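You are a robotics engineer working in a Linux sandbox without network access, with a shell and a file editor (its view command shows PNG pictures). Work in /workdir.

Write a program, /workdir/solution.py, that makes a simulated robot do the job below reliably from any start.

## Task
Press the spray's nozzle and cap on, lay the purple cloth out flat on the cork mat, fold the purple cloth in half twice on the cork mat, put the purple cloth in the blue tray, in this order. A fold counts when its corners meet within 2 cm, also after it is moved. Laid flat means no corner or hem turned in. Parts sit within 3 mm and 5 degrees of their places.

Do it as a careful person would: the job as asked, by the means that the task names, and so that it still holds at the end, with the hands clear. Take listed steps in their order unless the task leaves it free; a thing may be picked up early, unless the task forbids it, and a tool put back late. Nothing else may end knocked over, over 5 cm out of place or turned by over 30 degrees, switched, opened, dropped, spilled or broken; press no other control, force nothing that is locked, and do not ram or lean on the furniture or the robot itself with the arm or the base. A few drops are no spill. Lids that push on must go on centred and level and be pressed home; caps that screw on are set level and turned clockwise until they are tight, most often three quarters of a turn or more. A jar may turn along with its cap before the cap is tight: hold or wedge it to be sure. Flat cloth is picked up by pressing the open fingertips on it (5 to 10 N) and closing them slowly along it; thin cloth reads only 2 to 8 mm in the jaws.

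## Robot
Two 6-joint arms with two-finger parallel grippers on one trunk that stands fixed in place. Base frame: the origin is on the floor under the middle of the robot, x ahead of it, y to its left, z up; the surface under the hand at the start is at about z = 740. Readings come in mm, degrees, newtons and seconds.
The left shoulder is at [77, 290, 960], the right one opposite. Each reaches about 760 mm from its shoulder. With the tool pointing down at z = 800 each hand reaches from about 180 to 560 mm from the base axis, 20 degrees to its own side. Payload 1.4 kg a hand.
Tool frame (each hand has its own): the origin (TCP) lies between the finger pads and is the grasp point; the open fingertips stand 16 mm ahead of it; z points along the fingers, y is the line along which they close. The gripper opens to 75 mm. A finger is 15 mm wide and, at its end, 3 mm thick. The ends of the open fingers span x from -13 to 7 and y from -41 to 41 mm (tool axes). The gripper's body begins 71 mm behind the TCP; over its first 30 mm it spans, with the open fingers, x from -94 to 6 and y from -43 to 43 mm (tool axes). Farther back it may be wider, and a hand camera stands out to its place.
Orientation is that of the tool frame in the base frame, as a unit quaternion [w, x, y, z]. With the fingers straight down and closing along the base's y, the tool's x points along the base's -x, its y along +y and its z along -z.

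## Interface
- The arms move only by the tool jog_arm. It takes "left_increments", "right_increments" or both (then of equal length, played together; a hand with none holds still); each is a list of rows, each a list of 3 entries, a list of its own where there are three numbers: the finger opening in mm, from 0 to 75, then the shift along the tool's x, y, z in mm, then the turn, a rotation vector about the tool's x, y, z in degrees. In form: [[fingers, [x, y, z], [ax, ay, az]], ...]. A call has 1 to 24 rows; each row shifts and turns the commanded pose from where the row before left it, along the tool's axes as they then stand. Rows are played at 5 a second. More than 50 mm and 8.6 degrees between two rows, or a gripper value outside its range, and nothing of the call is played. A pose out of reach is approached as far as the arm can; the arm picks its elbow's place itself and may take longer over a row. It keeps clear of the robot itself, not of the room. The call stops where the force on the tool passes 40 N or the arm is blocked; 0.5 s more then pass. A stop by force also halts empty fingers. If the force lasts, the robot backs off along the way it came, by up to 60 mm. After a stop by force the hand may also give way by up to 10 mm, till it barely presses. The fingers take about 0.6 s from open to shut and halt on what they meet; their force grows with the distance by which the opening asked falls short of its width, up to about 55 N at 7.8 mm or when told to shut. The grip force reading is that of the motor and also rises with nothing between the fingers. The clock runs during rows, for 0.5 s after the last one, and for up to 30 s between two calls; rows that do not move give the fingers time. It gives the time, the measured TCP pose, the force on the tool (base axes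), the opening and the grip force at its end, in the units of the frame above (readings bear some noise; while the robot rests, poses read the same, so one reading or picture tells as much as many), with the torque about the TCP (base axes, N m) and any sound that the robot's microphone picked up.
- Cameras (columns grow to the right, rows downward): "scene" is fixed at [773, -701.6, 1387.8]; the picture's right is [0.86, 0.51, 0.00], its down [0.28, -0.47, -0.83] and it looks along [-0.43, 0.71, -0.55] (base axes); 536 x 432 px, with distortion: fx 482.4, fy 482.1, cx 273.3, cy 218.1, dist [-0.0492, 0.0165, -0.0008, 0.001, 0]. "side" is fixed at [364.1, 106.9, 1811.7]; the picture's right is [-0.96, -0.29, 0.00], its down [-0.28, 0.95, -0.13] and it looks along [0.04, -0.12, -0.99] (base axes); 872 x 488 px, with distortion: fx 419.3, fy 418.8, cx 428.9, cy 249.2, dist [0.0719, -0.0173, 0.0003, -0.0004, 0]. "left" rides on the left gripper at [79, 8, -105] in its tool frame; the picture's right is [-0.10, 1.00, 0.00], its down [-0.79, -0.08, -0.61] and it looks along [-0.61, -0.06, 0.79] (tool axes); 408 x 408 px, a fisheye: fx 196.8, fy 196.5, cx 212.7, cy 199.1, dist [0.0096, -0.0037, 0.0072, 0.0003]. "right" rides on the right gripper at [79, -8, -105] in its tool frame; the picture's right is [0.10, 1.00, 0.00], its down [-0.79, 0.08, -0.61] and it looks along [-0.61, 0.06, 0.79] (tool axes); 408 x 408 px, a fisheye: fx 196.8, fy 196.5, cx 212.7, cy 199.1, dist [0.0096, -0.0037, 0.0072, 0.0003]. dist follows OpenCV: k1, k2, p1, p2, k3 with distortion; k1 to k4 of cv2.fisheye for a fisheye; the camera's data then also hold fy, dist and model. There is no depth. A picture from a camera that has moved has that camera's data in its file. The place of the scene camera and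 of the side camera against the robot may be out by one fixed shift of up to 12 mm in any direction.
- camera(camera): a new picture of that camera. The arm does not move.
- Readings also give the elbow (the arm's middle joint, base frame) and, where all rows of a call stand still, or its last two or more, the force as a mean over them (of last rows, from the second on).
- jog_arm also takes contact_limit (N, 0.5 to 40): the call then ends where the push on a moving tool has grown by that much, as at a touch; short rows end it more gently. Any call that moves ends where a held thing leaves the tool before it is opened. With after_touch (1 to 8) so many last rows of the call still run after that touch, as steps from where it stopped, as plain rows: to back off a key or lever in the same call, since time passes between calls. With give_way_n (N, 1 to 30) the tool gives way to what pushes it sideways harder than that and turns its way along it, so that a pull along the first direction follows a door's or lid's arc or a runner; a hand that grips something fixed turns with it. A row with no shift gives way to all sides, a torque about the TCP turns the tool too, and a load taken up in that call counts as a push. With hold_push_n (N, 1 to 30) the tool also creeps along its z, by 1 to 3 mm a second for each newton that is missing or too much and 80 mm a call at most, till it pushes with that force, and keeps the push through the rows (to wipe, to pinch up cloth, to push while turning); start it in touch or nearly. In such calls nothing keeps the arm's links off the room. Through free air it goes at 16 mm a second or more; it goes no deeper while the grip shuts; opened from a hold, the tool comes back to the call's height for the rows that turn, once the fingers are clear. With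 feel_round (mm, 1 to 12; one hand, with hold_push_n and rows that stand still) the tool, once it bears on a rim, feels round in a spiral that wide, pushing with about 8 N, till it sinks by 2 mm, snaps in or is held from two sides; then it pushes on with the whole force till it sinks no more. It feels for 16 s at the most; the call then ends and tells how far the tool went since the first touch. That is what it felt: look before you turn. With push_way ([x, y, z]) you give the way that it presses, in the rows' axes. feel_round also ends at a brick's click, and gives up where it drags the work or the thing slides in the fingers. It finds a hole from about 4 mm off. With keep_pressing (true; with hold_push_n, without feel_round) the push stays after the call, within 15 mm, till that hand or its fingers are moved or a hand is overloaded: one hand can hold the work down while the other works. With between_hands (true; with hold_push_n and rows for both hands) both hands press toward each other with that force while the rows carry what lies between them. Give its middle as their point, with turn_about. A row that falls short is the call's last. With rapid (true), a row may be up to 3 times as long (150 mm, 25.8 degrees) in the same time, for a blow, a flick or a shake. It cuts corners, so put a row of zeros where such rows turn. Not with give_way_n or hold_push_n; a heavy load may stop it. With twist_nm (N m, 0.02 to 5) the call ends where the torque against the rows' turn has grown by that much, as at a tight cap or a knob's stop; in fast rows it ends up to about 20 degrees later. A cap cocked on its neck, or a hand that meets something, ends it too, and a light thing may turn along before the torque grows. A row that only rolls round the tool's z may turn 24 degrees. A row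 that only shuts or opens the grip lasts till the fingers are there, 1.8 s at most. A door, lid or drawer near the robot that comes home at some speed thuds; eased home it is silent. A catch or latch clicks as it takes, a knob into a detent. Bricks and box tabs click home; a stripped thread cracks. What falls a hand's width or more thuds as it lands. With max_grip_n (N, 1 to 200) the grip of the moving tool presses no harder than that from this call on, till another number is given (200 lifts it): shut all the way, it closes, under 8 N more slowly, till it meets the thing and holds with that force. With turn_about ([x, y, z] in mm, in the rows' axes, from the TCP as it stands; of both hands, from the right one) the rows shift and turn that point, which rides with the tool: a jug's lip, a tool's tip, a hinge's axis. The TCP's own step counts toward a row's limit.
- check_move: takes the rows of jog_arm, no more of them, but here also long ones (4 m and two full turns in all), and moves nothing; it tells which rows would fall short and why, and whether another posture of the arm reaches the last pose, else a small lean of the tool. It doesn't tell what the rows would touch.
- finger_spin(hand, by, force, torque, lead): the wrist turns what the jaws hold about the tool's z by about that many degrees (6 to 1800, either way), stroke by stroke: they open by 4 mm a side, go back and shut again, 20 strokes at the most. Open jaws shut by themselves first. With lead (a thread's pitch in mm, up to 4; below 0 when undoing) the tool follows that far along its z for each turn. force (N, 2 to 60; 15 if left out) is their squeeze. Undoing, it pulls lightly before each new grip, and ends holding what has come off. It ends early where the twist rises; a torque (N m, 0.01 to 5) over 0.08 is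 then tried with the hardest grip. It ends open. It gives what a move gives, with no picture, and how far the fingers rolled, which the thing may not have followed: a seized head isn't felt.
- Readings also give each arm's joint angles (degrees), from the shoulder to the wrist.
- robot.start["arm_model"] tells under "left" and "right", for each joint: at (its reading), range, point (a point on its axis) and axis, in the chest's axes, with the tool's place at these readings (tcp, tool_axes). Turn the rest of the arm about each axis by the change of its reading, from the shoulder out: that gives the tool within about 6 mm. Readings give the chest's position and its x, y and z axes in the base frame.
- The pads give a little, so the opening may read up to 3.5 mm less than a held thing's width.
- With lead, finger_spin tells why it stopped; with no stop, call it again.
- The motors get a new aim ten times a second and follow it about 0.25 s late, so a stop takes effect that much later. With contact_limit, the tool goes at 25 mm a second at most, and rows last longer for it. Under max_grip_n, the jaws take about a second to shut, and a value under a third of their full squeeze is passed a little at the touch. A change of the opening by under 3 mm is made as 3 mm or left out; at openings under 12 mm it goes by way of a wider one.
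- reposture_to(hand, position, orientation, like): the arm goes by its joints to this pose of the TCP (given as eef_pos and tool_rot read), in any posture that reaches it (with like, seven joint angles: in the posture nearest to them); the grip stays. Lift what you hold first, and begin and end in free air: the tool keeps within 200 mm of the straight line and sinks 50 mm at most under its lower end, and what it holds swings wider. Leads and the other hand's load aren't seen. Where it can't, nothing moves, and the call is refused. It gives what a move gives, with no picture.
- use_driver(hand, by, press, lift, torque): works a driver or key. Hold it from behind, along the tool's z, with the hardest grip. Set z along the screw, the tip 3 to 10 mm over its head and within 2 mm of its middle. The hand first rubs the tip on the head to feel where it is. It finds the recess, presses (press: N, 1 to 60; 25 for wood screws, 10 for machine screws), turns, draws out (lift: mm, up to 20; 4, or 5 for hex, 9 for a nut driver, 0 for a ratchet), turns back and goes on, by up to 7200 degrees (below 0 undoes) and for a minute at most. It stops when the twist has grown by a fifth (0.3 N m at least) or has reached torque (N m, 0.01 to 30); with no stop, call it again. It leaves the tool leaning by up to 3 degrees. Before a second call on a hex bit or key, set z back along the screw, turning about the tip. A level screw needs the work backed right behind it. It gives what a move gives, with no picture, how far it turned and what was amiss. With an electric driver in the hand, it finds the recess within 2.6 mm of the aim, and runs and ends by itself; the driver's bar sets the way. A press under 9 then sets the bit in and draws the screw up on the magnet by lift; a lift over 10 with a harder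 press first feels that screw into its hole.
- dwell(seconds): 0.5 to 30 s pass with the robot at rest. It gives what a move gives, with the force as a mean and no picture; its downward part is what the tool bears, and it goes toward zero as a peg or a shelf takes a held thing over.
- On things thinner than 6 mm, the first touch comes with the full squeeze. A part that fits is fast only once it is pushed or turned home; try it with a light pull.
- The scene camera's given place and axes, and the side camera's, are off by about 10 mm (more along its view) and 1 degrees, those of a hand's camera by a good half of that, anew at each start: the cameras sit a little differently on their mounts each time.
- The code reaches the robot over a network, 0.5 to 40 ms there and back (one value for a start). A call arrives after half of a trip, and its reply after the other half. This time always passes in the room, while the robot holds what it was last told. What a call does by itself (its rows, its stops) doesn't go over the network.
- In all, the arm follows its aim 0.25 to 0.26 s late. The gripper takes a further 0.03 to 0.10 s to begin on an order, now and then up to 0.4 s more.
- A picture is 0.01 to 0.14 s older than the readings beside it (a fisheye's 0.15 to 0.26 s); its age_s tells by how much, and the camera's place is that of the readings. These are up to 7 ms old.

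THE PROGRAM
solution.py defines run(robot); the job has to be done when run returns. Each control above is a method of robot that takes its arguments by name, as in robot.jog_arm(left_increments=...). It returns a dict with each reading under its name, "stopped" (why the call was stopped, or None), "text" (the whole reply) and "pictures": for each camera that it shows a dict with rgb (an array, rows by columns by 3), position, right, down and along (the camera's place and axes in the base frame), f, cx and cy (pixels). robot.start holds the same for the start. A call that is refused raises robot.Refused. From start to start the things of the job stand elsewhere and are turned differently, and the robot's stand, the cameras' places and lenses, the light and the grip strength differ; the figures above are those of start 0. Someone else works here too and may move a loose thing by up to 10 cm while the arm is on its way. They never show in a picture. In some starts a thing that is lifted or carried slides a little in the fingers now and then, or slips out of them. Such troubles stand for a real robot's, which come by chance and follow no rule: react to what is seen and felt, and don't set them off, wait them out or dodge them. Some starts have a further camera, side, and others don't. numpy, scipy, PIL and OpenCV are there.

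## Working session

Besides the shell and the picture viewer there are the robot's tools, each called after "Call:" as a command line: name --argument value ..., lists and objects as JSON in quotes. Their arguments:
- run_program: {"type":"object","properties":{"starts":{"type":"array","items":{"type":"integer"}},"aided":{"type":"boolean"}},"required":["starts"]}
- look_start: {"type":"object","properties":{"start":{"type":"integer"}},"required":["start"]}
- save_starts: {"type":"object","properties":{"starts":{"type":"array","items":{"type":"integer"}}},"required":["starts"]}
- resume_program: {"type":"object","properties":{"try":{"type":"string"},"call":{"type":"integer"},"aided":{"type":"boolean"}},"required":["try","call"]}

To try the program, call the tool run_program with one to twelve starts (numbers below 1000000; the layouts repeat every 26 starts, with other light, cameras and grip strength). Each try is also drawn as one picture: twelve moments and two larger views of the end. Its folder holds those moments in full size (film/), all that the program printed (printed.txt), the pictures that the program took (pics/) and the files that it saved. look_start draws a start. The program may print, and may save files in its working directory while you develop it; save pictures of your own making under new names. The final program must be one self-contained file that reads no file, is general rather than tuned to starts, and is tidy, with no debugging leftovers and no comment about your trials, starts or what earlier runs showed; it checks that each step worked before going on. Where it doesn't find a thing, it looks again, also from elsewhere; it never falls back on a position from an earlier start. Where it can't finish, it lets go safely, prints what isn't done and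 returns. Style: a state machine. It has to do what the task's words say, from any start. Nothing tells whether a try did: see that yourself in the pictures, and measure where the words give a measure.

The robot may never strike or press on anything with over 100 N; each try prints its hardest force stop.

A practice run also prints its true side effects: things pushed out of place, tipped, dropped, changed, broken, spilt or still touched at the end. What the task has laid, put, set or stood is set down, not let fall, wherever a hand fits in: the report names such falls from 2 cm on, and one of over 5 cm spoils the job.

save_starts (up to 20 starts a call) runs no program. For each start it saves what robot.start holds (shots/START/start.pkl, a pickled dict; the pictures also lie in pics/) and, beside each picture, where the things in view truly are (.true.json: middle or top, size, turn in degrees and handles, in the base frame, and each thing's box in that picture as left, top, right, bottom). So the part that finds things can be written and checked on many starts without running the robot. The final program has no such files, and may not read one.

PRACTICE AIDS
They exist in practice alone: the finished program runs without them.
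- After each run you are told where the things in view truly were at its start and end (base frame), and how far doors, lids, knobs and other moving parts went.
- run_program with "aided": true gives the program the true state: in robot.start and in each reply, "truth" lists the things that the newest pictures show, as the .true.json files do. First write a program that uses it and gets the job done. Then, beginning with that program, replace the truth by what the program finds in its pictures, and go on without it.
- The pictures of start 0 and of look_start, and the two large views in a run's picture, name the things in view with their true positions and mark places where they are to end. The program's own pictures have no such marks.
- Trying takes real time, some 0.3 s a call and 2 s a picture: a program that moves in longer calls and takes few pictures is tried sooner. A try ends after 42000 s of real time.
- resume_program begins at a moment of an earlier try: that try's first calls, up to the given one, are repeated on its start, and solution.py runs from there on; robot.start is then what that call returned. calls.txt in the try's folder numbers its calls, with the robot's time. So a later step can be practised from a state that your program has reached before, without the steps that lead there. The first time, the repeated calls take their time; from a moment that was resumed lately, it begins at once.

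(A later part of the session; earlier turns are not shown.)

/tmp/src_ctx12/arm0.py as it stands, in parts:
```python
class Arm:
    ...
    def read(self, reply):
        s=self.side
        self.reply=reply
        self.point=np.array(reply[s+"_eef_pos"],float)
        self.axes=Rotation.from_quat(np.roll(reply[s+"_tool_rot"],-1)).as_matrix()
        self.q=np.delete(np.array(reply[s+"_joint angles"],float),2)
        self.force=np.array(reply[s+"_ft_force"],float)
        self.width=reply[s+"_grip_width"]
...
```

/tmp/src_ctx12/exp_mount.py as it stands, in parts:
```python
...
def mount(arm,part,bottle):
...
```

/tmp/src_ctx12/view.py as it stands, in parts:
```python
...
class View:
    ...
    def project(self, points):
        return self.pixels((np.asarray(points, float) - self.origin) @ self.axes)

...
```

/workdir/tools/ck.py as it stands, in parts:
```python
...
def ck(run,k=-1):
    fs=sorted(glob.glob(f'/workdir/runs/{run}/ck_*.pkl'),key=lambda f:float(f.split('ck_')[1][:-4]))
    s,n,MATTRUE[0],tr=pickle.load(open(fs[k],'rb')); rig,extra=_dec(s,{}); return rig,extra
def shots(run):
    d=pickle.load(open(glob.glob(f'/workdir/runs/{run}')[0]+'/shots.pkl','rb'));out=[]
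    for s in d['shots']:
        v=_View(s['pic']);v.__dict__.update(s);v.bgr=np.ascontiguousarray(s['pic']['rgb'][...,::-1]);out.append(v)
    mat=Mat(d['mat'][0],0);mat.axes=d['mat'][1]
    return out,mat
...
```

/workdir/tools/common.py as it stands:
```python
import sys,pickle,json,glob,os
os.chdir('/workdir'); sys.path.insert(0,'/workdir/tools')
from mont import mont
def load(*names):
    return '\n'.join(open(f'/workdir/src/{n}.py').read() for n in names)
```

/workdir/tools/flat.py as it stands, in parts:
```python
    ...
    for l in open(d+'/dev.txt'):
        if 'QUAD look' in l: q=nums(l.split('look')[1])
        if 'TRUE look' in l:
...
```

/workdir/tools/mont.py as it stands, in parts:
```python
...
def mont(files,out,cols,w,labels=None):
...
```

```bash
cd /workdir; for s in runs/094_start*; do echo -n "$(basename $s): "; grep -E "TRUE (look|fold1|fold2|tray)|STATE (fetch|fold_first|open_s)|FAILED" $s/dev.txt | awk '{ if ($2=="TRUE") {printf "%s%s ", ($3=="look"?"":$3":"), $4} else if ($2=="STATE") printf "%s ", toupper(substr($3,1,6)); else printf "X " }'; echo; done; cat tools/spreads.py | head -50
```

```text
094_start0: 0.24 FETCH_ 0.34 0.5 0.74 0.98 FOLD_F fold1:0.46 OPEN_S 0.85 X 0.43 0.5 0.86 0.98 FOLD_F fold1:0.51 OPEN_S 0.48 0.5 0.9 0.92 X 0.94 FOLD_F 
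094_start1: 0.3 FETCH_ 0.32 0.34 0.41 0.3 0.35 0.43 0.49 0.51 0.81 0.96 0.94 0.9 0.96 X 0.42 0.42 0.45 
094_start10: 0.31 FETCH_ 0.29 0.38 0.47 0.92 0.97 X 0.91 0.97 0.92 0.92 0.95 0.93 FOLD_F fold1:0.51 fold2:0.29 OPEN_S 0.23 0.52 
094_start13: 0.26 FETCH_ 0.24 0.23 0.58 0.82 0.82 0.86 0.95 FOLD_F fold1:0.5 fold2:0.27 OPEN_S 0.22 0.2 0.2 FETCH_ 0.19 0.26 0.31 
094_start16: 0.29 FETCH_ 0.28 0.41 0.6 0.9 X 0.84 0.93 0.96 FOLD_F fold1:0.51 fold2:0.26 tray:0.25 OPEN_S 0.31 0.8 X 0.78 X 0.44 0.61 0.77 FETCH_ 0.39 0.57 
094_start18: 0.29 FETCH_ 0.34 0.41 0.37 0.62 0.77 X 0.79 0.74 0.85 0.88 0.95 FOLD_F fold1:0.53 OPEN_S 0.58 0.89 X 0.31 0.49 0.75 
094_start2: 0.32 FETCH_ 0.25 0.34 0.44 0.48 X 0.36 0.75 0.77 X 0.75 0.7 0.87 0.86 X 0.92 0.89 0.9 0.91 X 0.4 0.4 
094_start20: 0.29 FETCH_ 0.35 0.64 0.97 0.99 0.94 X 0.93 X 0.37 0.3 0.41 0.91 0.97 FOLD_F fold1:0.48 OPEN_S 0.87 X 0.86 X 0.81 0.92 0.95 FOLD_F 
094_start23: 0.26 FETCH_ 0.31 0.46 0.45 0.43 0.72 X 0.7 0.92 X 0.42 0.41 0.45 0.84 FETCH_ 0.42 0.43 0.38 0.36 0.72 
094_start3: 0.24 FETCH_ 0.35 0.39 0.63 0.92 0.97 0.92 0.9 0.38 0.46 0.92 X 0.89 0.93 X 0.86 0.94 0.84 0.9 0.92 
094_start6: 0.28 FETCH_ 0.44 0.52 0.96 FOLD_F fold1:0.49 fold2:0.3 OPEN_S X 0.3 0.28 0.47 0.56 X 0.39 0.73 0.92 0.91 X 0.89 0.94 0.95 0.96 FOLD_F 
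094_start9: 0.26 FETCH_ 0.28 0.38 0.32 0.51 0.92 0.93 0.95 FOLD_F fold1:0.52 fold2:0.27 tray:0.26 OPEN_S 0.21 0.25 0.25 0.52 0.53 X 0.53 0.89 
# usage: spreads.py RUNGLOB.. : one line per spread whose result is square-like
import sys,glob,re,numpy as np
def nums(s): return [float(x) for x in re.findall(r'-?\d+\.?\d*',s)]
for g in sys.argv[1:]:
  for d in sorted(glob.glob(f'/workdir/runs/{g}*')):
    prev=None;held=None;way=None;extra=''
    for l in open(d+'/dev.txt'):
        if ' DRAW spread' in l: extra=re.sub(r"[' {}]",'',l.split('spread')[1].strip())
        if ' choose ' in l: v=nums(l.split('choose')[1]); held=(int(v[1]),int(v[3])); dep=(int(v[2]),int(v[4])); way=None
        if ' pinch ' in l: w=re.findall(r'\], (-?\d+\.\d)',l)
        if ' laid ' in l and held and way is None:
            v=nums(l.split('laid')[1]); way=int(v[0]); turn=int(v[1]); width=int(v[3])
        if 'TRUE look' in l:
            v=nums(l.split('look')[1]); o,S,Z=v[0],v[2:6],v[6:10]
            if held and way and prev and prev>.66 and (held[0]-held[1])%2:
                a,b=held; k=a if (a+1)%4==b else b
                s=[int(S[(k+i)%4]) for i in range(4)]; z=[int(Z[(k+i)%4]) for i in range(4)]
                print(d[-12:].split('/')[-1].replace('_start','/'),f'{prev:.2f}>{o:.2f}','way',way,'t',turn,'w',width,'dep',dep,'lead',s[0],'trail',s[2],'sides',s[1],s[3],'zl',z[:2],'zt',z[2:],w,extra)
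            prev=o;held=None;extra=''
```

```bash
cd /workdir; python3 tools/rows.py 150 094_start1 094_start2 094_start3 094_start23 2>&1 | tail -3; cat tools/rows.py
```

```text
# usage: rows.py width RUN RUN ... : one row of top views per run -> view/t.png
import sys,glob,cv2,numpy as np,os
w=int(sys.argv[1]); rows=[]
for r in sys.argv[2:]:
    for d in sorted(glob.glob(f'/workdir/runs/{r}*')):
        fs=eval('sorted(glob.glob(d+"/top_*.png"))'+os.environ.get('SEL',''))
        ims=[cv2.resize(cv2.imread(f)[:,20:460],(w,w),interpolation=cv2.INTER_AREA) for f in fs]
        for im,f in zip(ims,fs): cv2.putText(im,os.path.basename(d)[:3]+'/'+d.split('start')[-1]+' '+f[-8:-4],(2,12),0,.4,(0,255,255),1)
        if ims: rows.append(ims)
if os.environ.get('PACK'):
    al=sum(rows,[]); n=int(os.environ['PACK']); rows=[al[i:i+n] for i in range(0,len(al),n)]
n=max(map(len,rows)); cv2.imwrite('/workdir/view/t.png',np.vstack([np.hstack(r+[np.zeros((w,w,3),np.uint8)]*(n-len(r))) for r in rows]))
```

```bash
cd /workdir; PACK=9 python3 tools/rows.py 215 094_start1_ 094_start3 094_start10 094_start20; ls runs | grep 094
```

```text
094_start0
094_start1
094_start10
094_start13
094_start16
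094_start18
094_start2
094_start20
094_start23
094_start3
094_start6
094_start9
```

View /workdir/view/t.png

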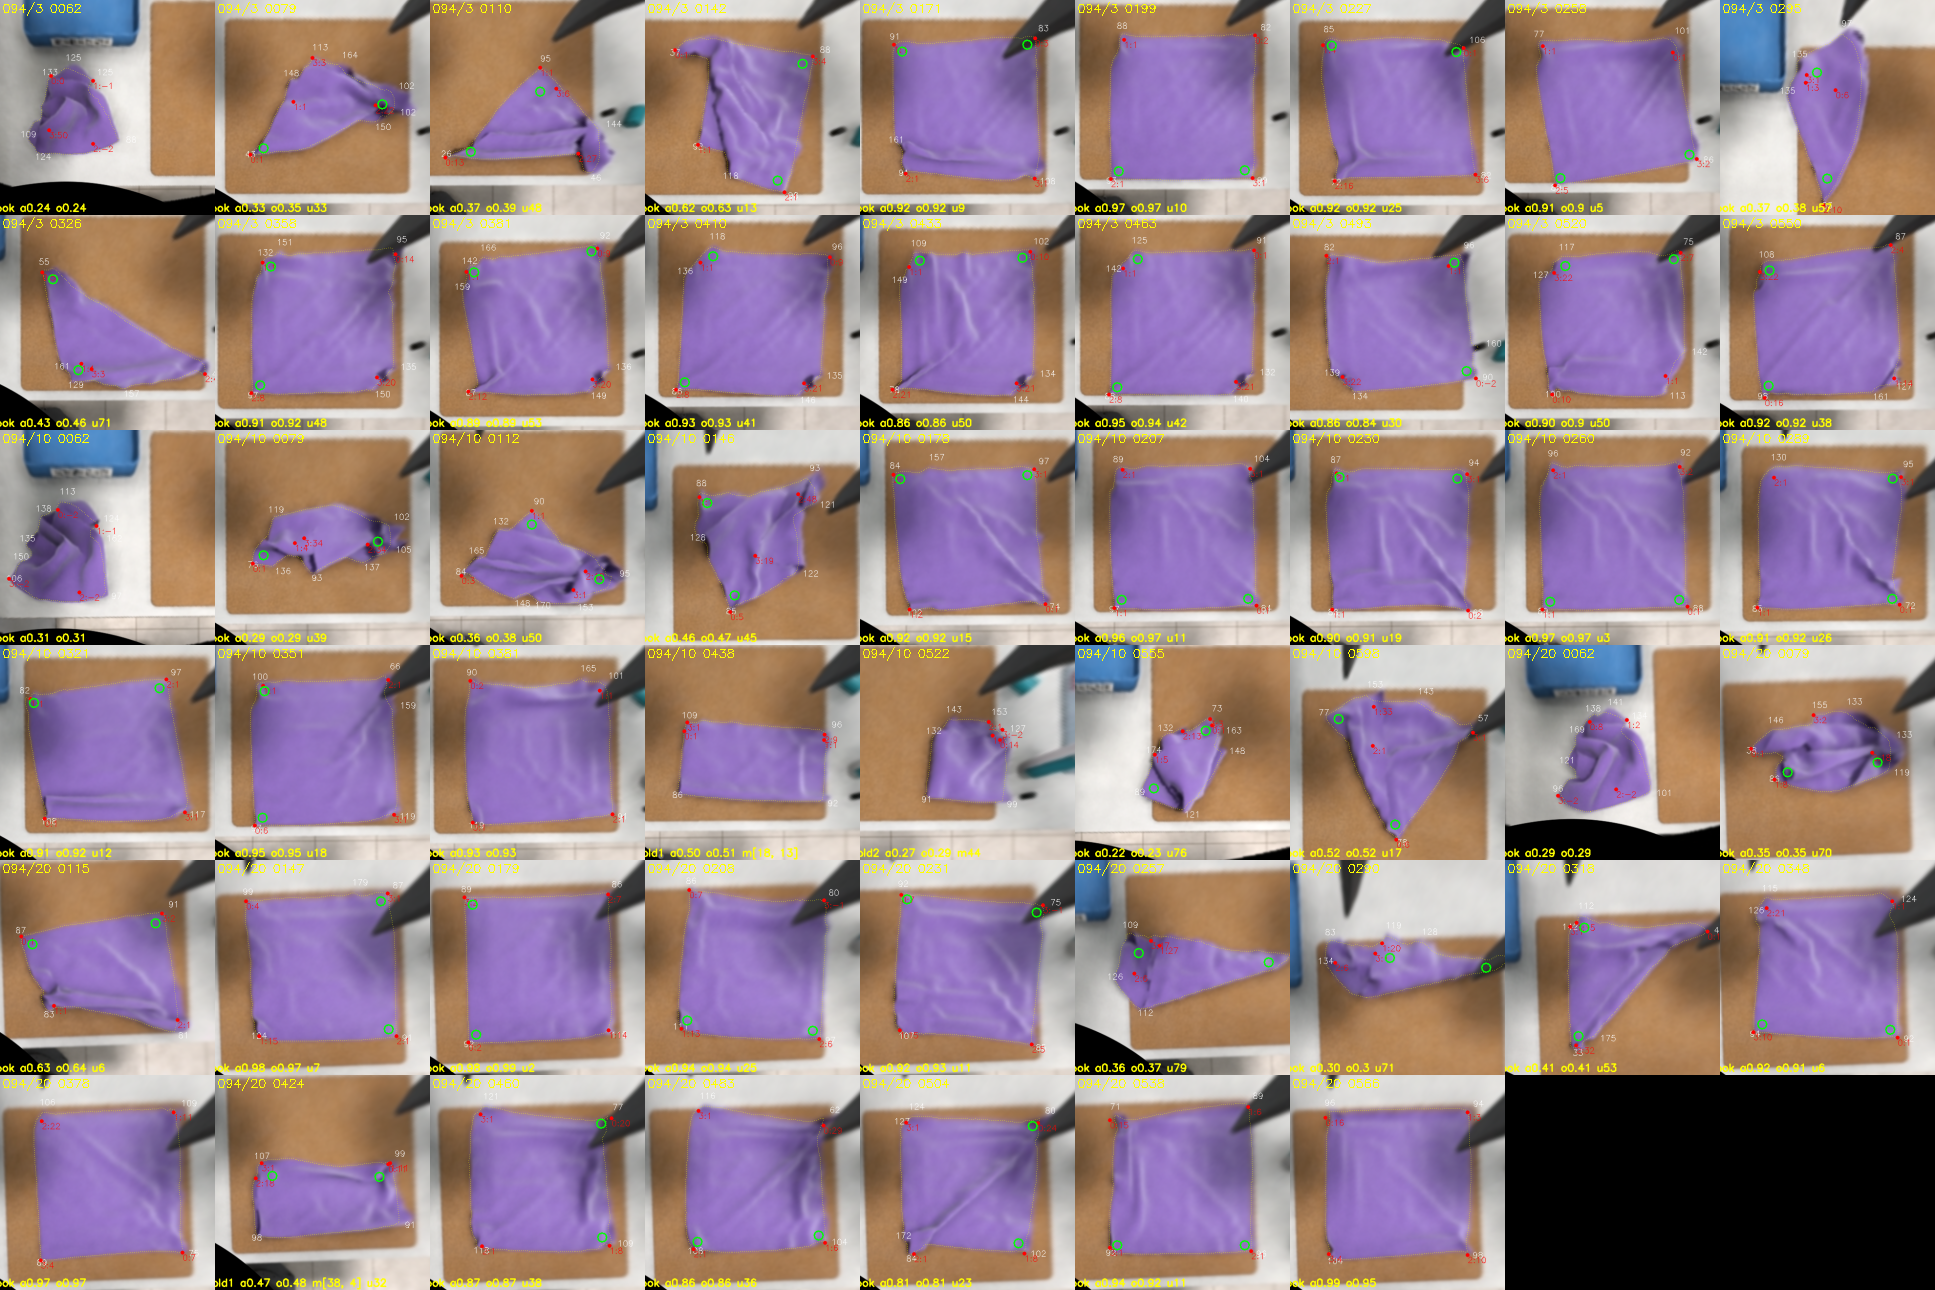

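```bash
cd /workdir; for s in runs/094_start*; do grep -A3 -E "QUAD look area 0\.9[3-9]" $s/dev.txt | grep -E "QUAD|TRUE|STATE" | awk -v s=$(basename $s) '{ if ($2=="QUAD") {printf "\n%s %s", substr(s,10), $0} else if ($2=="TRUE") printf " | %s z %s %s %s %s", $4, $(NF-3),$(NF-2),$(NF-1),$NF; else printf " %s",$3}'; done | sed 's/ \+/ /g; s/QUAD look//' | cut -c1-200
```

```text
0 [176]  area 0.95 sides [281. 296.4 294.3 290. ] gaps [7.7 3.6 2.1 8. ] wob 9.5 | 0.98 z [6. 1. 5. 1.] fold_first
0 [356]  area 0.95 sides [289.7 293.6 285.9 292.6] gaps [3.8 4.2 3.5 6.3] wob 5.3 | 0.98 z [2. 1. 8. 3.] fold_first
0 [567]  area 0.94 sides [286.5 278.4 286.5 297.8] gaps [3.9 2.6 2.6 3. ] wob 6.4 | 0.94 z [1. 9. 9. 1.] fold_first
1 [370]  area 0.96 sides [300.1 294.2 276.4 297.2] gaps [ 5.7 17.8 7.5 9.1] wob 12.7 | 0.96 z 1. 24. 1. 2.] spread_cloth
1 [399]  area 0.94 sides [280.1 292.8 287.5 296.8] gaps [ 0.8 20.1 3.9 11. ] wob 14.2 | 0.94 z 1. 24. 1. 1.] spread_cloth
1 [457]  area 0.96 sides [292.7 291.1 289.1 298. ] gaps [ 3.8 13. 4.8 19.7] wob 14.5 | 0.96 z 6. 22. 10. 1.] spread_cloth
10 [207]  area 0.96 sides [291.7 289.9 291. 295.8] gaps [ 2.8 9.7 13.5 8.9] wob 10.4 | 0.97 z [1. 1. 1. 1.] spread_cloth
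10 [260]  area 0.96 sides [290. 289.6 295.2 295.5] gaps [ 1.3 6.4 17.6 4.4] wob 14.4 | 0.97 z [1. 1. 1. 2.] spread_cloth
10 [351]  area 0.95 sides [284.9 278.1 298.3 300.5] gaps [15.1 1.4 12.9 8.6] wob 11.2 | 0.95 z [6. 1. 1. 1.] spread_cloth
10 [381]  area 0.93 sides [275.6 294. 285.5 295.2] gaps [ 4.8 9.6 10.9 14.1] wob 11.8 | 0.93 z [2. 1. 1. 1.] fold_first
13 [272]  area 0.96 sides [288.7 290.2 292.6 291.1] gaps [11.6 2.3 9.2 5.4] wob 9.6 | 0.95 z [5. 9. 1. 1.] fold_first
16 [262]  area 0.97 sides [295.8 291.2 294. 290.8] gaps [ 5.7 1. 10.5 5.1] wob 12.4 | 0.96 z [10. 5. 5. 1.] fold_first
18 [359]  area 0.94 sides [292.3 290.3 282.1 293. ] gaps [ 9.6 3.4 11.4 8.9] wob 8.1 | 0.95 z [6. 4. 1. 5.] fold_first
20 [147]  area 0.98 sides [299.6 300.1 288.3 290.7] gaps [ 6.6 8.2 4.3 15. ] wob 10.7 | 0.97 z 4. 15. 1. 1.] spread_cloth
20 [179]  area 0.98 sides [289.7 295.1 298.4 292.8] gaps [14.5 3.2 1.6 5.2] wob 10.4 | 0.99 z 2. 14. 7. 2.] spread_cloth
20 [208]  area 0.94 sides [281.1 283.6 290.1 297.2] gaps [ 6.9 3.3 2.1 17.1] wob 12.0 | 0.94 z 7. 13. 6. -1.] spread_cloth
20 [378]  area 0.97 sides [288.8 298. 298.5 288.1] gaps [ 2.7 8.4 13.1 1.4] wob 9.1 | 0.97 z 7. 11. 22. 4.] fold_first
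20 [538]  area 0.94 sides [312. 281.2 271.7 292.2] gaps [ 3.6 12. 0.4 10. ] wob 7.7 | 0.92 z [15. 6. 1. 1.] spread_cloth
20 [566]  area 0.99 sides [292.1 295. 306.3 293.5] gaps [ 3.5 10.2 5.9 13. ] wob 8.8 | 0.95 z [16. 3. 10. 4.] fold_first
3 [199]  area 0.97 sides [293.9 289.7 293.3 295.5] gaps [ 4.8 0.6 13.6 6.4] wob 13.5 | 0.97 z [2. 1. 1. 1.] spread_cloth
3 [410]  area 0.93 sides [289.7 288.9 286.7 287.4] gaps [27.6 5.5 26.5 2.8] wob 19.7 | 0.93 z 9. 1. 8. 21.] spread_cloth
3 [463]  area 0.95 sides [294. 293. 289.5 287.4] gaps [27.6 6.3 25.7 3.6] wob 20.1 | 0.94 z 1. 1. 8. 21.] spread_cloth
6 [138]  area 0.97 sides [293.9 295.7 292.2 291. ] gaps [1.2 5.9 5.4 2.3] wob 4.7 | 0.96 z [1. 4. 4. 3.] fold_first
6 [549]  area 0.94 sides [280.3 278.8 300.1 296.2] gaps [ 6.7 1.6 13.7 5.3] wob 10.3 | 0.94 z [16. 1. 4. 1.] spread_cloth
6 [585]  area 0.95 sides [270.5 297.5 304.3 290.6] gaps [5.9 4.6 8.9 6.5] wob 8.6 | 0.95 z [10. 1. 1. 12.] spread_cloth
6 [614]  area 0.96 sides [284.8 284.3 301.7 294.3] gaps [ 7.4 1.3 10.9 6.3] wob 11.2 | 0.96 z [9. 1. 1. 1.] fold_first
9 [263]  area 0.95 sides [284.9 284.3 294.2 296.8] gaps [ 4.6 1.3 10.9 6.2] wob 10.5 | 0.95 z [5. 5. 1. 1.] fold_first
```

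```bash
cd /workdir; for s in 9 16 13; do echo == $s; awk '/STATE fold_first/{p=1} /STATE (stow|open_sq)/{p=0} p' runs/094_start$s/dev.txt | grep -vE "hover|closeup|QUAD|TRUE|CHECKP|checkp" | cut -c1-190 | head -48; done
```

```text
== 9
[264] STATE fold_first 454.3
[264] DRAW fold1 {'pre': 20.0, 'depth1': 21.0, 'sink1': 6.0}
[270]    corner [2,4] 0:[1,-3,5]
[270]    corner [3,1] 1:[0,-3,5]
[274]    rake [('l', 21.0, (-90, 12), '[2,0,2]', 1.6, 3), ('r', 21.0, (89, 12), '[0,-1,2]', 1.2, 2)]
[276]     taken l w1.6 (-90, 12, 2) 0:[-1,-13,-3] r w1.2 (89, 12, -1) 1:[-1,-8,2]
[278]     pulled l w1.6 (-88, 12, -9) 0:[1,-13,-2] r w1.2 (88, 12, 9) 1:[2,-8,2]
[279]     far l w1.6 (-88, 12, -9) 3:[2,-2,3] r w1.2 (88, 12, 9) 2:[-4,-1,6]
[282]    corner [0,0] 3:[3,-2,3]
[284]    corner [-4,0] 2:[2,-1,4]
[287]     down l w1.6 (-89, 22, -5) 0:[14,3,6] 3:[0,-3,2] r w1.2 (88, 12, 5) 1:[15,6,10] 2:[-1,-1,3]
[290]     laid l w24.2 (-89, 22, -5) 0:[8,-2,9] 3:[3,-5,1] r w23.8 (88, 12, 4) 1:[6,1,9] 2:[-1,0,3]
[290] STATE check_first 488.8
[295]    MISS1 [[3,0],[2,1]] ['[5,3,-8]', '[7,-1,-6]']
[304] STATE take_end 509.4
[304] DRAW fold2 {'depth2': 20.0, 'lean2': 40.0}
[304]    corner [2,-2] 1:[5,7,9] 2:[4,1,3]
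[308]    corner [-1,3] 0:[3,7,9] 3:[0,2,1]
[312]    rake [('r', 20.0, (0, 33), '[-3,-1,2]', 1.6, 6)]
[314]     taken r w1.6 (1, 33, -2) 0:[-2,-6,3] 3:[-16,-14,-11]
[318]    under 0.69 0.0
[319]     lifted r w1.6 (0, 33, -1) 0:[-2,-6,3] 3:[-20,-13,-40]
[323]     put r w24.2 (1, 33, -1) 0:[7,1,13] 3:[-1,0,1]
[327]    corner [0,0] 0:[7,1,13] 3:[-1,0,1]
[331]    rake [('r', 22.0, (0, 33), '[-3,3,1]', 2.3, 6)]
[333]     taken r w2.3 (2, 34, -2) 0:[-3,-12,19] 3:[-2,-9,-2]
[337]    under 0.0 0.45
[338]     lifted r w2.3 (1, 34, -2) 0:[-3,-12,18] 3:[-2,-9,-2]
[338] STATE fold_second 550.2
[338]    lean 40.0
[340]     arc w2.3 1 0:[5,-13,16] 3:[-2,-8,-3] | 1:[30,-2,10] 2:[10,1,3]
[342]     arc w2.3 2 0:[12,-9,14] 3:[1,-7,-3] | 1:[31,-2,10] 2:[10,1,3]
[344]     arc w2.3 1 0:[13,-8,12] 3:[2,-8,-4] | 1:[31,-2,10] 2:[9,1,3]
[346]     arc w2.3 2 0:[14,-10,13] 3:[1,-9,-2] | 1:[31,-2,10] 2:[10,1,3]
[348]     arc w2.3 1 0:[13,-13,11] 1:[9,-71,-34] 3:[-1,-9,-3] | 1:[31,-2,10] 2:[10,1,3]
[350]     arc w2.3 0 0:[7,-17,11] 1:[-6,-15,-14] 2:[13,-11,-12] 3:[-6,-7,-3] | 0:[15,-5,27] 1:[28,-3,2] 2:[9,1,4] 3:[28,5,13]
[352]     down r w2.3 (-11, 15, 40) 0:[14,-3,25] 1:[28,-4,1] 2:[9,1,4] 3:[26,6,12]
[355]     laid r w20.3 (-6, 18, 24) 0:[3,-6,8] 1:[29,-4,2] 2:[9,1,1] 3:[18,-2,21]
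[355] STATE check_second 566.8
[360]    MISS2 fold2 max 26 first ['[-5,15,13]', '[-5,-20,-1]'] second ['[-3,-9,-20]', '[-3,26,-6]']
== 16
[263] STATE fold_first 430.9
[263] DRAW fold1 {'pre': 0.0, 'depth1': 21.0, 'sink1': 2.0}
[269]    corner [2,2] 0:[1,-1,10]
[269]    corner [4,0] 1:[-2,-1,5]
[273]    rake [('l', 21.0, (-90, 12), '[-3,2,1]', 7.1, 6), ('r', 21.0, (89, 12), '[-1,-1,1]', 1.8, 7)]
[275]     taken l w1.6 (-90, 12, 0) 0:[-1,-9,12] r w1.8 (89, 12, -1) 1:[-2,-15,8]
[277]     pulled l w1.6 (-90, 12, 0) 0:[1,-9,13] r w1.8 (90, 13, 0) 1:[-1,-14,8]
[278]     far l w1.6 (-90, 12, 0) 3:[13,11,3] r w1.8 (90, 13, 0) 2:[21,-3,8]
[281]    corner [13,11] 3:[2,0,3]
[283]    corner [20,-2] 2:[3,-1,8]
[286]     down l w1.6 (-86, 11, -15) 0:[9,4,24] 3:[2,-3,3] r w1.8 (86, 2, 14) 1:[11,3,21] 2:[-1,-1,7]
[289]     laid l w23.9 (-86, 11, -15) 0:[0,-2,7] 3:[2,-4,1] r w24.4 (85, 2, 14) 1:[-9,3,11] 2:[-1,-2,5]
[289] STATE check_first 464.5
[294]    MISS1 [[3,0],[2,1]] ['[-2,2,-6]', '[-8,-5,-6]']
[303] STATE take_end 484.9
[303] DRAW fold2 {'depth2': 20.0, 'lean2': 20.0}
[303]    corner [4,-6] 1:[2,4,11] 2:[-3,12,5]
[307]    corner [2,-3] 0:[2,3,7] 3:[0,5,1]
[311]    rake [('r', 20.0, (0, 35), '[-2,3,1]', 2.3, 5)]
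[313]     taken r w2.3 (1, 36, -1) 0:[-2,-10,6] 3:[-11,-13,-9]
[317]    under 0.56 0.0
[318]     lifted r w2.3 (1, 37, -1) 0:[-2,-10,6] 3:[-21,-11,-38]
[322]     put r w24.2 (1, 37, -1) 0:[7,-6,13] 3:[2,-4,3]
[326]    corner [0,0] 0:[7,-6,13] 3:[2,-4,3]
[330]    rake [('r', 22.0, (0, 35), '[-1,2,1]', 2.5, 4)]
[332]     taken r w2.5 (2, 36, -2) 0:[-4,-12,23] 3:[-14,-4,-6]
[336]    under 0.0 0.26
[337]     lifted r w2.5 (1, 37, -2) 0:[-3,-12,24] 3:[-14,-5,-6]
[337] STATE fold_second 526.1
[337]    lean 5.0
[339]     arc w2.5 1 0:[4,-15,21] 3:[-16,-5,-1] | 1:[17,2,8] 2:[1,14,5]
[341]     arc w2.5 1 0:[11,-12,19] 3:[-12,-9,-6] | 1:[17,2,9] 2:[1,14,5]
[343]     arc w2.5 0 0:[12,-12,19] 3:[-12,-10,-4] | 1:[17,2,8] 2:[1,14,5]
[345]     arc w2.5 1 0:[10,-13,19] 3:[-14,-8,-5] | 1:[17,2,8] 2:[1,14,5]
[347]     arc w2.5 1 0:[7,-16,20] 2:[39,-57,-38] 3:[-16,-6,-3] | 1:[17,1,8] 2:[1,14,5]
[349]     arc w2.5 1 0:[0,-18,20] 1:[3,-21,-14] 2:[19,-4,-10] 3:[-16,1,-4] | 0:[20,-1,35] 1:[17,-4,1] 2:[1,13,5] 3:[36,18,11]
[351]     down r w2.5 (-1, 21, 5) 0:[21,-4,34] 1:[18,-6,1] 2:[1,11,5] 3:[37,15,10]
[354]     laid r w20.0 (5, 22, -11) 0:[-4,1,23] 1:[18,-6,4] 2:[1,12,5] 3:[24,5,26]
[354] STATE check_second 541.3
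[359]    MISS2 fold2 max 31 first ['[-4,28,3]', '[-18,-17,1]'] second ['[-7,-23,-21]', '[7,22,-19]']
== 13
[273] STATE fold_first 461.0
[273] DRAW fold1 {'pre': 0.0, 'depth1': 19.0, 'sink1': 2.0}
[279]    corner [2,2] 2:[1,0,1]
[279]    corner [8,2] 1:[-2,7,9]
[283]    rake [('l', 19.0, (-93, 12), '[-4,-3,1]', 1.2, 9), ('r', 19.0, (86, 12), '[4,0,5]', 1.7, 0)]
[284] STOP jog_arm stopped in row 2 (left hand): the held thing left the tool; the commanded pose is now the measured one
[285]     taken l w0.0 (-92, 13, 1) 2:[-10,-15,-11] r w1.7 (86, 12, -2) 1:[-2,-6,13]
[290]    corner [2,2] 2:[1,2,1]
[294]    rake [('l', 23.0, (-93, 12), '[3,1,2]', 2.0, 1)]
[296]     taken l w2.0 (-94, 12, 3) 2:[-2,-13,9] r w1.7 (86, 12, -2) 1:[-1,-5,13]
[298]     pulled l w2.0 (-95, 13, 0) 2:[1,-12,9] r w1.7 (86, 13, 0) 1:[1,-6,13]
[299]     far l w2.0 (-95, 13, 0) 3:[2,3,1] r w1.7 (86, 13, 0) 0:[-11,4,7]
[302]    corner [-2,4] 3:[5,-2,1]
[304]    corner [-10,2] 0:[1,1,6]
[307]     down l w2.0 (-90, 11, -15) 2:[16,0,19] 3:[3,-3,1] r w1.7 (83, 2, 14) 0:[0,1,6] 1:[7,12,24]
[310]     laid l w23.8 (-92, 14, -11) 2:[5,-5,10] 3:[3,-3,1] r w23.5 (82, 2, 14) 0:[0,1,6] 1:[-2,4,8]
[310] STATE check_first 508.2
[315]    MISS1 [[3,2],[0,1]] ['[2,-2,-9]', '[-2,-3,-2]']
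[324] STATE take_end 529.0
[324] DRAW fold2 {'depth2': 23.0, 'lean2': 20.0}
[324]    corner [0,0] 0:[1,4,6] 1:[4,2,8]
[328]    corner [1,-1] 2:[1,4,10] 3:[3,2,1]
[332]    rake [('r', 23.0, (0, 22), '[-6,4,3]', 3.8, 7)]
[334]     taken r w2.0 (0, 24, -1) 2:[-2,-3,15] 3:[-11,-12,-13]
[338]    under 0.94 0.0
[339]     lifted r w2.0 (-1, 24, 0) 2:[-3,-4,15] 3:[-23,-9,-44]
[343]     put r w24.1 (-1, 25, 0) 2:[-7,2,13] 3:[0,-4,1]
[347]    corner [0,0] 2:[-7,2,13] 3:[0,-4,1]
[351]    rake [('r', 25.0, (0, 22), '[-5,-1,1]', 3.2, 7)]
[353]     taken r w3.2 (0, 23, -1) 2:[-3,-14,30] 3:[-11,-11,-3]
[357]    under 0.0 0.66
[358]     lifted r w3.2 (0, 23, -1) 2:[-2,-15,30] 3:[-12,-11,-2]
[358] STATE fold_second 569.9
[358]    lean 15.0
[360]     arc w3.2 1 2:[8,-17,25] 3:[-11,-9,-9] | 0:[9,6,6] 1:[34,-7,3]
[362]     arc w3.2 1 2:[17,-11,23] 3:[-7,-13,-7] | 0:[9,6,6] 1:[35,-7,5]
[364]     arc w3.2 0 2:[18,-10,23] 3:[-5,-14,-4] | 0:[9,6,6] 1:[35,-7,3]
[366]     arc w3.2 1 2:[16,-13,24] 3:[-9,-12,-5] | 0:[9,6,6] 1:[35,-7,3]
[368]     arc w3.2 1 0:[34,-61,-37] 2:[12,-17,24] 3:[-12,-10,-4] | 0:[9,6,6] 1:[35,-7,3]
[370]     arc w3.2 1 0:[14,-6,-10] 1:[-11,-19,-11] 2:[3,-21,24] 3:[-16,-7,-1] | 0:[9,6,6] 1:[34,-7,5] 2:[20,-9,40] 3:[39,5,15]
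[372]     down r w3.2 (-2, 8, 15) 0:[9,6,6] 1:[34,-7,4] 2:[20,-8,38] 3:[38,6,13]
[375]     laid r w20.3 (0, 8, -2) 0:[9,6,4] 1:[34,-8,3] 2:[-14,-12,4] 3:[28,-7,19]
[375] STATE check_second 585.8
[380]    MISS2 fold2 max 48 first ['[-5,42,15]', '[-14,-25,1]'] second ['[-13,-19,-15]', '[-4,48,-1]']
[392] PRINT the second fold's corners do not meet: laying it out again
```

```bash
cd /workdir; for d in runs/089* runs/09[0-3]*; do if grep -q "under" $d/dev.txt 2>/dev/null; then echo == $d; grep -E " put |taken r|lifted|laid r|MISS2|rake \[\('r|rake \[\('l', 20.0, \(-?[0-9]," $d/dev.txt | cut -c1-150 | head -22; fi; done | head -130
```

```text
== runs/089_start3
[227]    rake [('l', 20.0, (0, 28), '[2,4,4]', 2.0, 1)]
[233]     put l w24.1 (0, 28, -2) 0:[0,-1,1]
[272]    rake [('r', 20.0, (-2, 38), '[-2,1,1]', 1.1, 4)]
[274]     taken r w1.1 (-1, 39, -2) 0:[-14,-11,-10] 1:[-2,0,9]
[279]     lifted r w1.1 (-1, 39, -2) 0:[-23,-12,-42] 1:[-2,-1,9]
[283]     put r w24.4 (-1, 39, -2) 0:[0,0,1] 1:[4,2,17]
[291]    rake [('r', 24.0, (-2, 38), '[3,1,1]', 3.4, 4)]
[293]     taken r w3.4 (0, 38, -2) 0:[-2,-14,-1] 1:[-3,-3,27]
[298]     lifted r w3.4 (0, 38, -3) 0:[-2,-14,-1] 1:[-3,-3,28]
[313]     laid r w19.9 (-34, 24, 51) 0:[33,-6,20] 1:[7,-1,32] 2:[5,2,4] 3:[7,1,1]
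[318]    MISS2 fold2 max 32 first ['[6,25,-12]', '[1,2,-3]'] second ['[-8,-25,-19]', '[-3,-2,-28]']
== runs/090_start3
[227]    rake [('l', 20.0, (0, 28), '[3,2,2]', 1.7, 0)]
[233]     put l w24.1 (1, 28, -2) 0:[5,-2,1]
[273]    rake [('r', 20.0, (-3, 38), '[1,-1,1]', 2.5, 4)]
[275]     taken r w2.5 (-2, 38, -2) 0:[-1,-3,-2] 1:[-2,-4,-2]
[280]     lifted r w2.5 (-2, 38, -2) 0:[-2,-3,-2] 1:[-2,-4,-2]
[298]     laid r w19.6 (-18, 18, 40) 0:[-7,3,9] 1:[-11,4,10] 2:[9,-5,5] 3:[1,2,1]
[303]    MISS2 fold2 max 22 first ['[1,4,-1]', '[-7,-7,-4]'] second ['[2,8,-8]', '[10,19,-5]']
== runs/093_start0
[393]    rake [('l', 20.0, (0, 25), '[3,1,1]', 1.7, 1)]
[399]     put l w23.6 (1, 25, -2) 2:[5,3,11]
[439]    rake [('r', 20.0, (0, 28), '[-8,1,1]', 1.9, 7)]
[441]     taken r w1.7 (-2, 29, 0) 1:[-1,-9,5] 2:[-16,21,-4]
[446]     lifted r w1.7 (-2, 29, 1) 1:[-2,-9,6] 2:[-24,22,-33]
[463]     laid r w19.9 (-41, 27, 37) 0:[7,-10,2] 1:[10,7,23] 3:[1,29,1]
[468]    MISS2 fold2 max 236 first ['[13,225,-22]', '[-39,-5,-1]'] second ['[-35,-234,0]', '[17,-4,-21]']
== runs/093_start11
[525]    rake [('l', 20.0, (1, 30), '[1,3,1]', 1.8, 1)]
[531]     put l w24.1 (4, 30, -3) 2:[2,-1,6]
[582]    rake [('r', 20.0, (0, 22), '[-5,2,-1]', 1.9, 7)]
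[584]     taken r w1.9 (-1, 23, -1) 1:[-1,-4,11] 2:[-16,-9,-4]
[589]     lifted r w1.9 (-1, 23, -2) 1:[-1,-3,10] 2:[-28,-12,-32]
[593]     put r w23.8 (-1, 24, -1) 1:[-6,-3,10] 2:[-6,3,3]
[601]    rake [('r', 24.0, (0, 20), '[-2,-2,-1]', 7.0, 6)]
[603]     taken r w7.0 (0, 20, -2) 1:[-3,-11,18] 2:[0,-11,-8]
[608]     lifted r w7.0 (0, 20, -2) 1:[-5,-10,18] 2:[-25,-18,-33]
[612]     put r w23.8 (0, 20, -1) 1:[0,-11,16] 2:[1,-2,1]
[620]    rake [('r', 28.0, (0, 20), '[-2,-1,0]', 4.2, 6)]
[622]     taken r w4.2 (0, 20, -2) 1:[-3,-21,20] 2:[-3,-12,0]
[627]     lifted r w4.2 (0, 20, -2) 1:[-4,-21,19] 2:[-3,-12,-1]
[644]     laid r w19.9 (-3, 4, 40) 0:[14,-18,1] 1:[21,-19,22] 2:[25,1,24] 3:[2,3,1]
[649]    MISS2 fold2 max 35 first ['[-20,4,2]', '[-21,-12,0]'] second ['[-2,-23,-23]', '[-1,-7,-21]']
[681]    MISS2 tray max 47 first ['[-1,11,15]', '[-26,-1,-2]'] second ['[-35,-19,-25]', '[-10,-7,-8]']
== runs/093_start13
[634]    rake [('l', 20.0, (2, 28), '[1,1,0]', 1.7, 2)]
[640]     put l w23.5 (3, 26, -1) 1:[5,2,9]
[661]    rake [('r', 23.0, (89, 12), '[-7,-2,1]', 1.7, 7)]
[691]    rake [('r', 20.0, (1, 15), '[-3,0,2]', 2.6, 7)]
[693]     taken r w2.6 (1, 15, -2) 0:[-1,-14,14] 1:[-2,-1,-2]
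[698]     lifted r w2.6 (0, 15, -2) 0:[-3,-13,14] 1:[-3,-1,-2]
[715]     laid r w20.3 (-9, 17, 11) 0:[3,-1,11] 1:[28,6,19] 2:[5,3,9] 3:[20,-6,5]
[720]    MISS2 fold2 max 26 first ['[-8,24,8]', '[-8,-16,4]'] second ['[4,-23,-10]', '[4,17,-6]']
[752]    MISS2 tray max 44 first ['[-3,32,6]', '[-11,-15,7]'] second ['[-14,-42,-2]', '[-6,5,-3]']
== runs/093_start6
[440]    rake [('r', 20.0, (1, 20), '[-5,2,1]', 2.6, 9)]
[442]     taken r w2.6 (0, 21, -1) 2:[-2,-1,6] 3:[-2,-4,14]
[447]     lifted r w2.6 (0, 21, -1) 2:[-2,-1,7] 3:[-2,-4,15]
[464]     laid r w20.3 (-2, 5, 40) 0:[1,6,4] 1:[4,1,5] 2:[16,4,16] 3:[8,2,11]
[469]    MISS2 fold2 max 19 first ['[-2,8,5]', '[5,3,1]'] second ['[3,-12,-11]', '[-4,-7,-7]']
[501]    MISS2 tray max 37 first ['[2,17,8]', '[-8,-12,4]'] second ['[-15,-33,-9]', '[-5,-4,-5]']
```

```bash
cd /workdir; cat tools/seq.py; tools/py tools/seq.py 094_start9 3 600 close_fold 2>&1 | tail -3
```

```text
# usage: seq.py RUN cols width [tags regex] : tagged scene pictures (cropped about the cloth) and top views, in call order
exec(open('/workdir/tools/ck.py').read())
import re
S,mat=shots(sys.argv[1]); out=[]
for v in S:
    if v.tag and re.search(sys.argv[4] if len(sys.argv)>4 else '.',v.tag):
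        if v.fisheye: out.append((v.n,cv2.resize(v.bgr[70:330,80:340],None,fx=2,fy=2,interpolation=cv2.INTER_CUBIC),v.tag)); continue
        m=purple(v.image)>.5; b=blobs(m,100)
        if not b: continue
        ys,xs=np.nonzero(b[0]); u,w=int(xs.mean()),int(ys.mean()); h=85
        im=cv2.copyMakeBorder(v.bgr,h,h,h,h,0)[w:w+2*h,u:u+2*h]; out.append((v.n,cv2.resize(im,None,fx=3,fy=3,interpolation=cv2.INTER_CUBIC),v.tag))
for f in glob.glob(glob.glob('runs/'+sys.argv[1])[0]+'/top_*.png'): out.append((int(f[-8:-4]),cv2.imread(f)[:,20:460],''))
out.sort(key=lambda o:o[0]); out=eval('out'+os.environ.get('SEL',''))
mont([o[1] for o in out],'view/a.png',int(sys.argv[2]),int(sys.argv[3]),[f'{o[0]} {o[2]}' for o in out])
```

View /workdir/view/a.png

```text
read_image /workdir/view/a.png failed: ret.returncode=1, ret.stderr=b'convert: the picture is 1800x4800 pixels; each side may be at most 4096\n'
```

```bash
cd /workdir; cat > /tmp/cu.py <<'E'
exec(open('/workdir/tools/ck.py').read())
import re
out=[]
for r in sys.argv[2:]:
    S,mat=shots(r)
    for v in S:
        if v.tag and re.search(sys.argv[1],v.tag) and v.fisheye:
            u,w=v.project(v.mount[1]).astype(int); h=75
            im=cv2.copyMakeBorder(v.bgr,h,h,h,h,0)[w:w+2*h,u:u+2*h]
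            out.append((cv2.resize(im,None,fx=3,fy=3,interpolation=cv2.INTER_CUBIC),f'{r[4:]} {v.n} {v.tag}'))
mont([o[0] for o in out],'view/a.png',5,380,[o[1] for o in out])
E
cp /tmp/cu.py tools/cu.py; tools/py tools/cu.py close_fold 094_start9 094_start16 094_start13 094_start6 | tail -3
```

```text
(no output)
```

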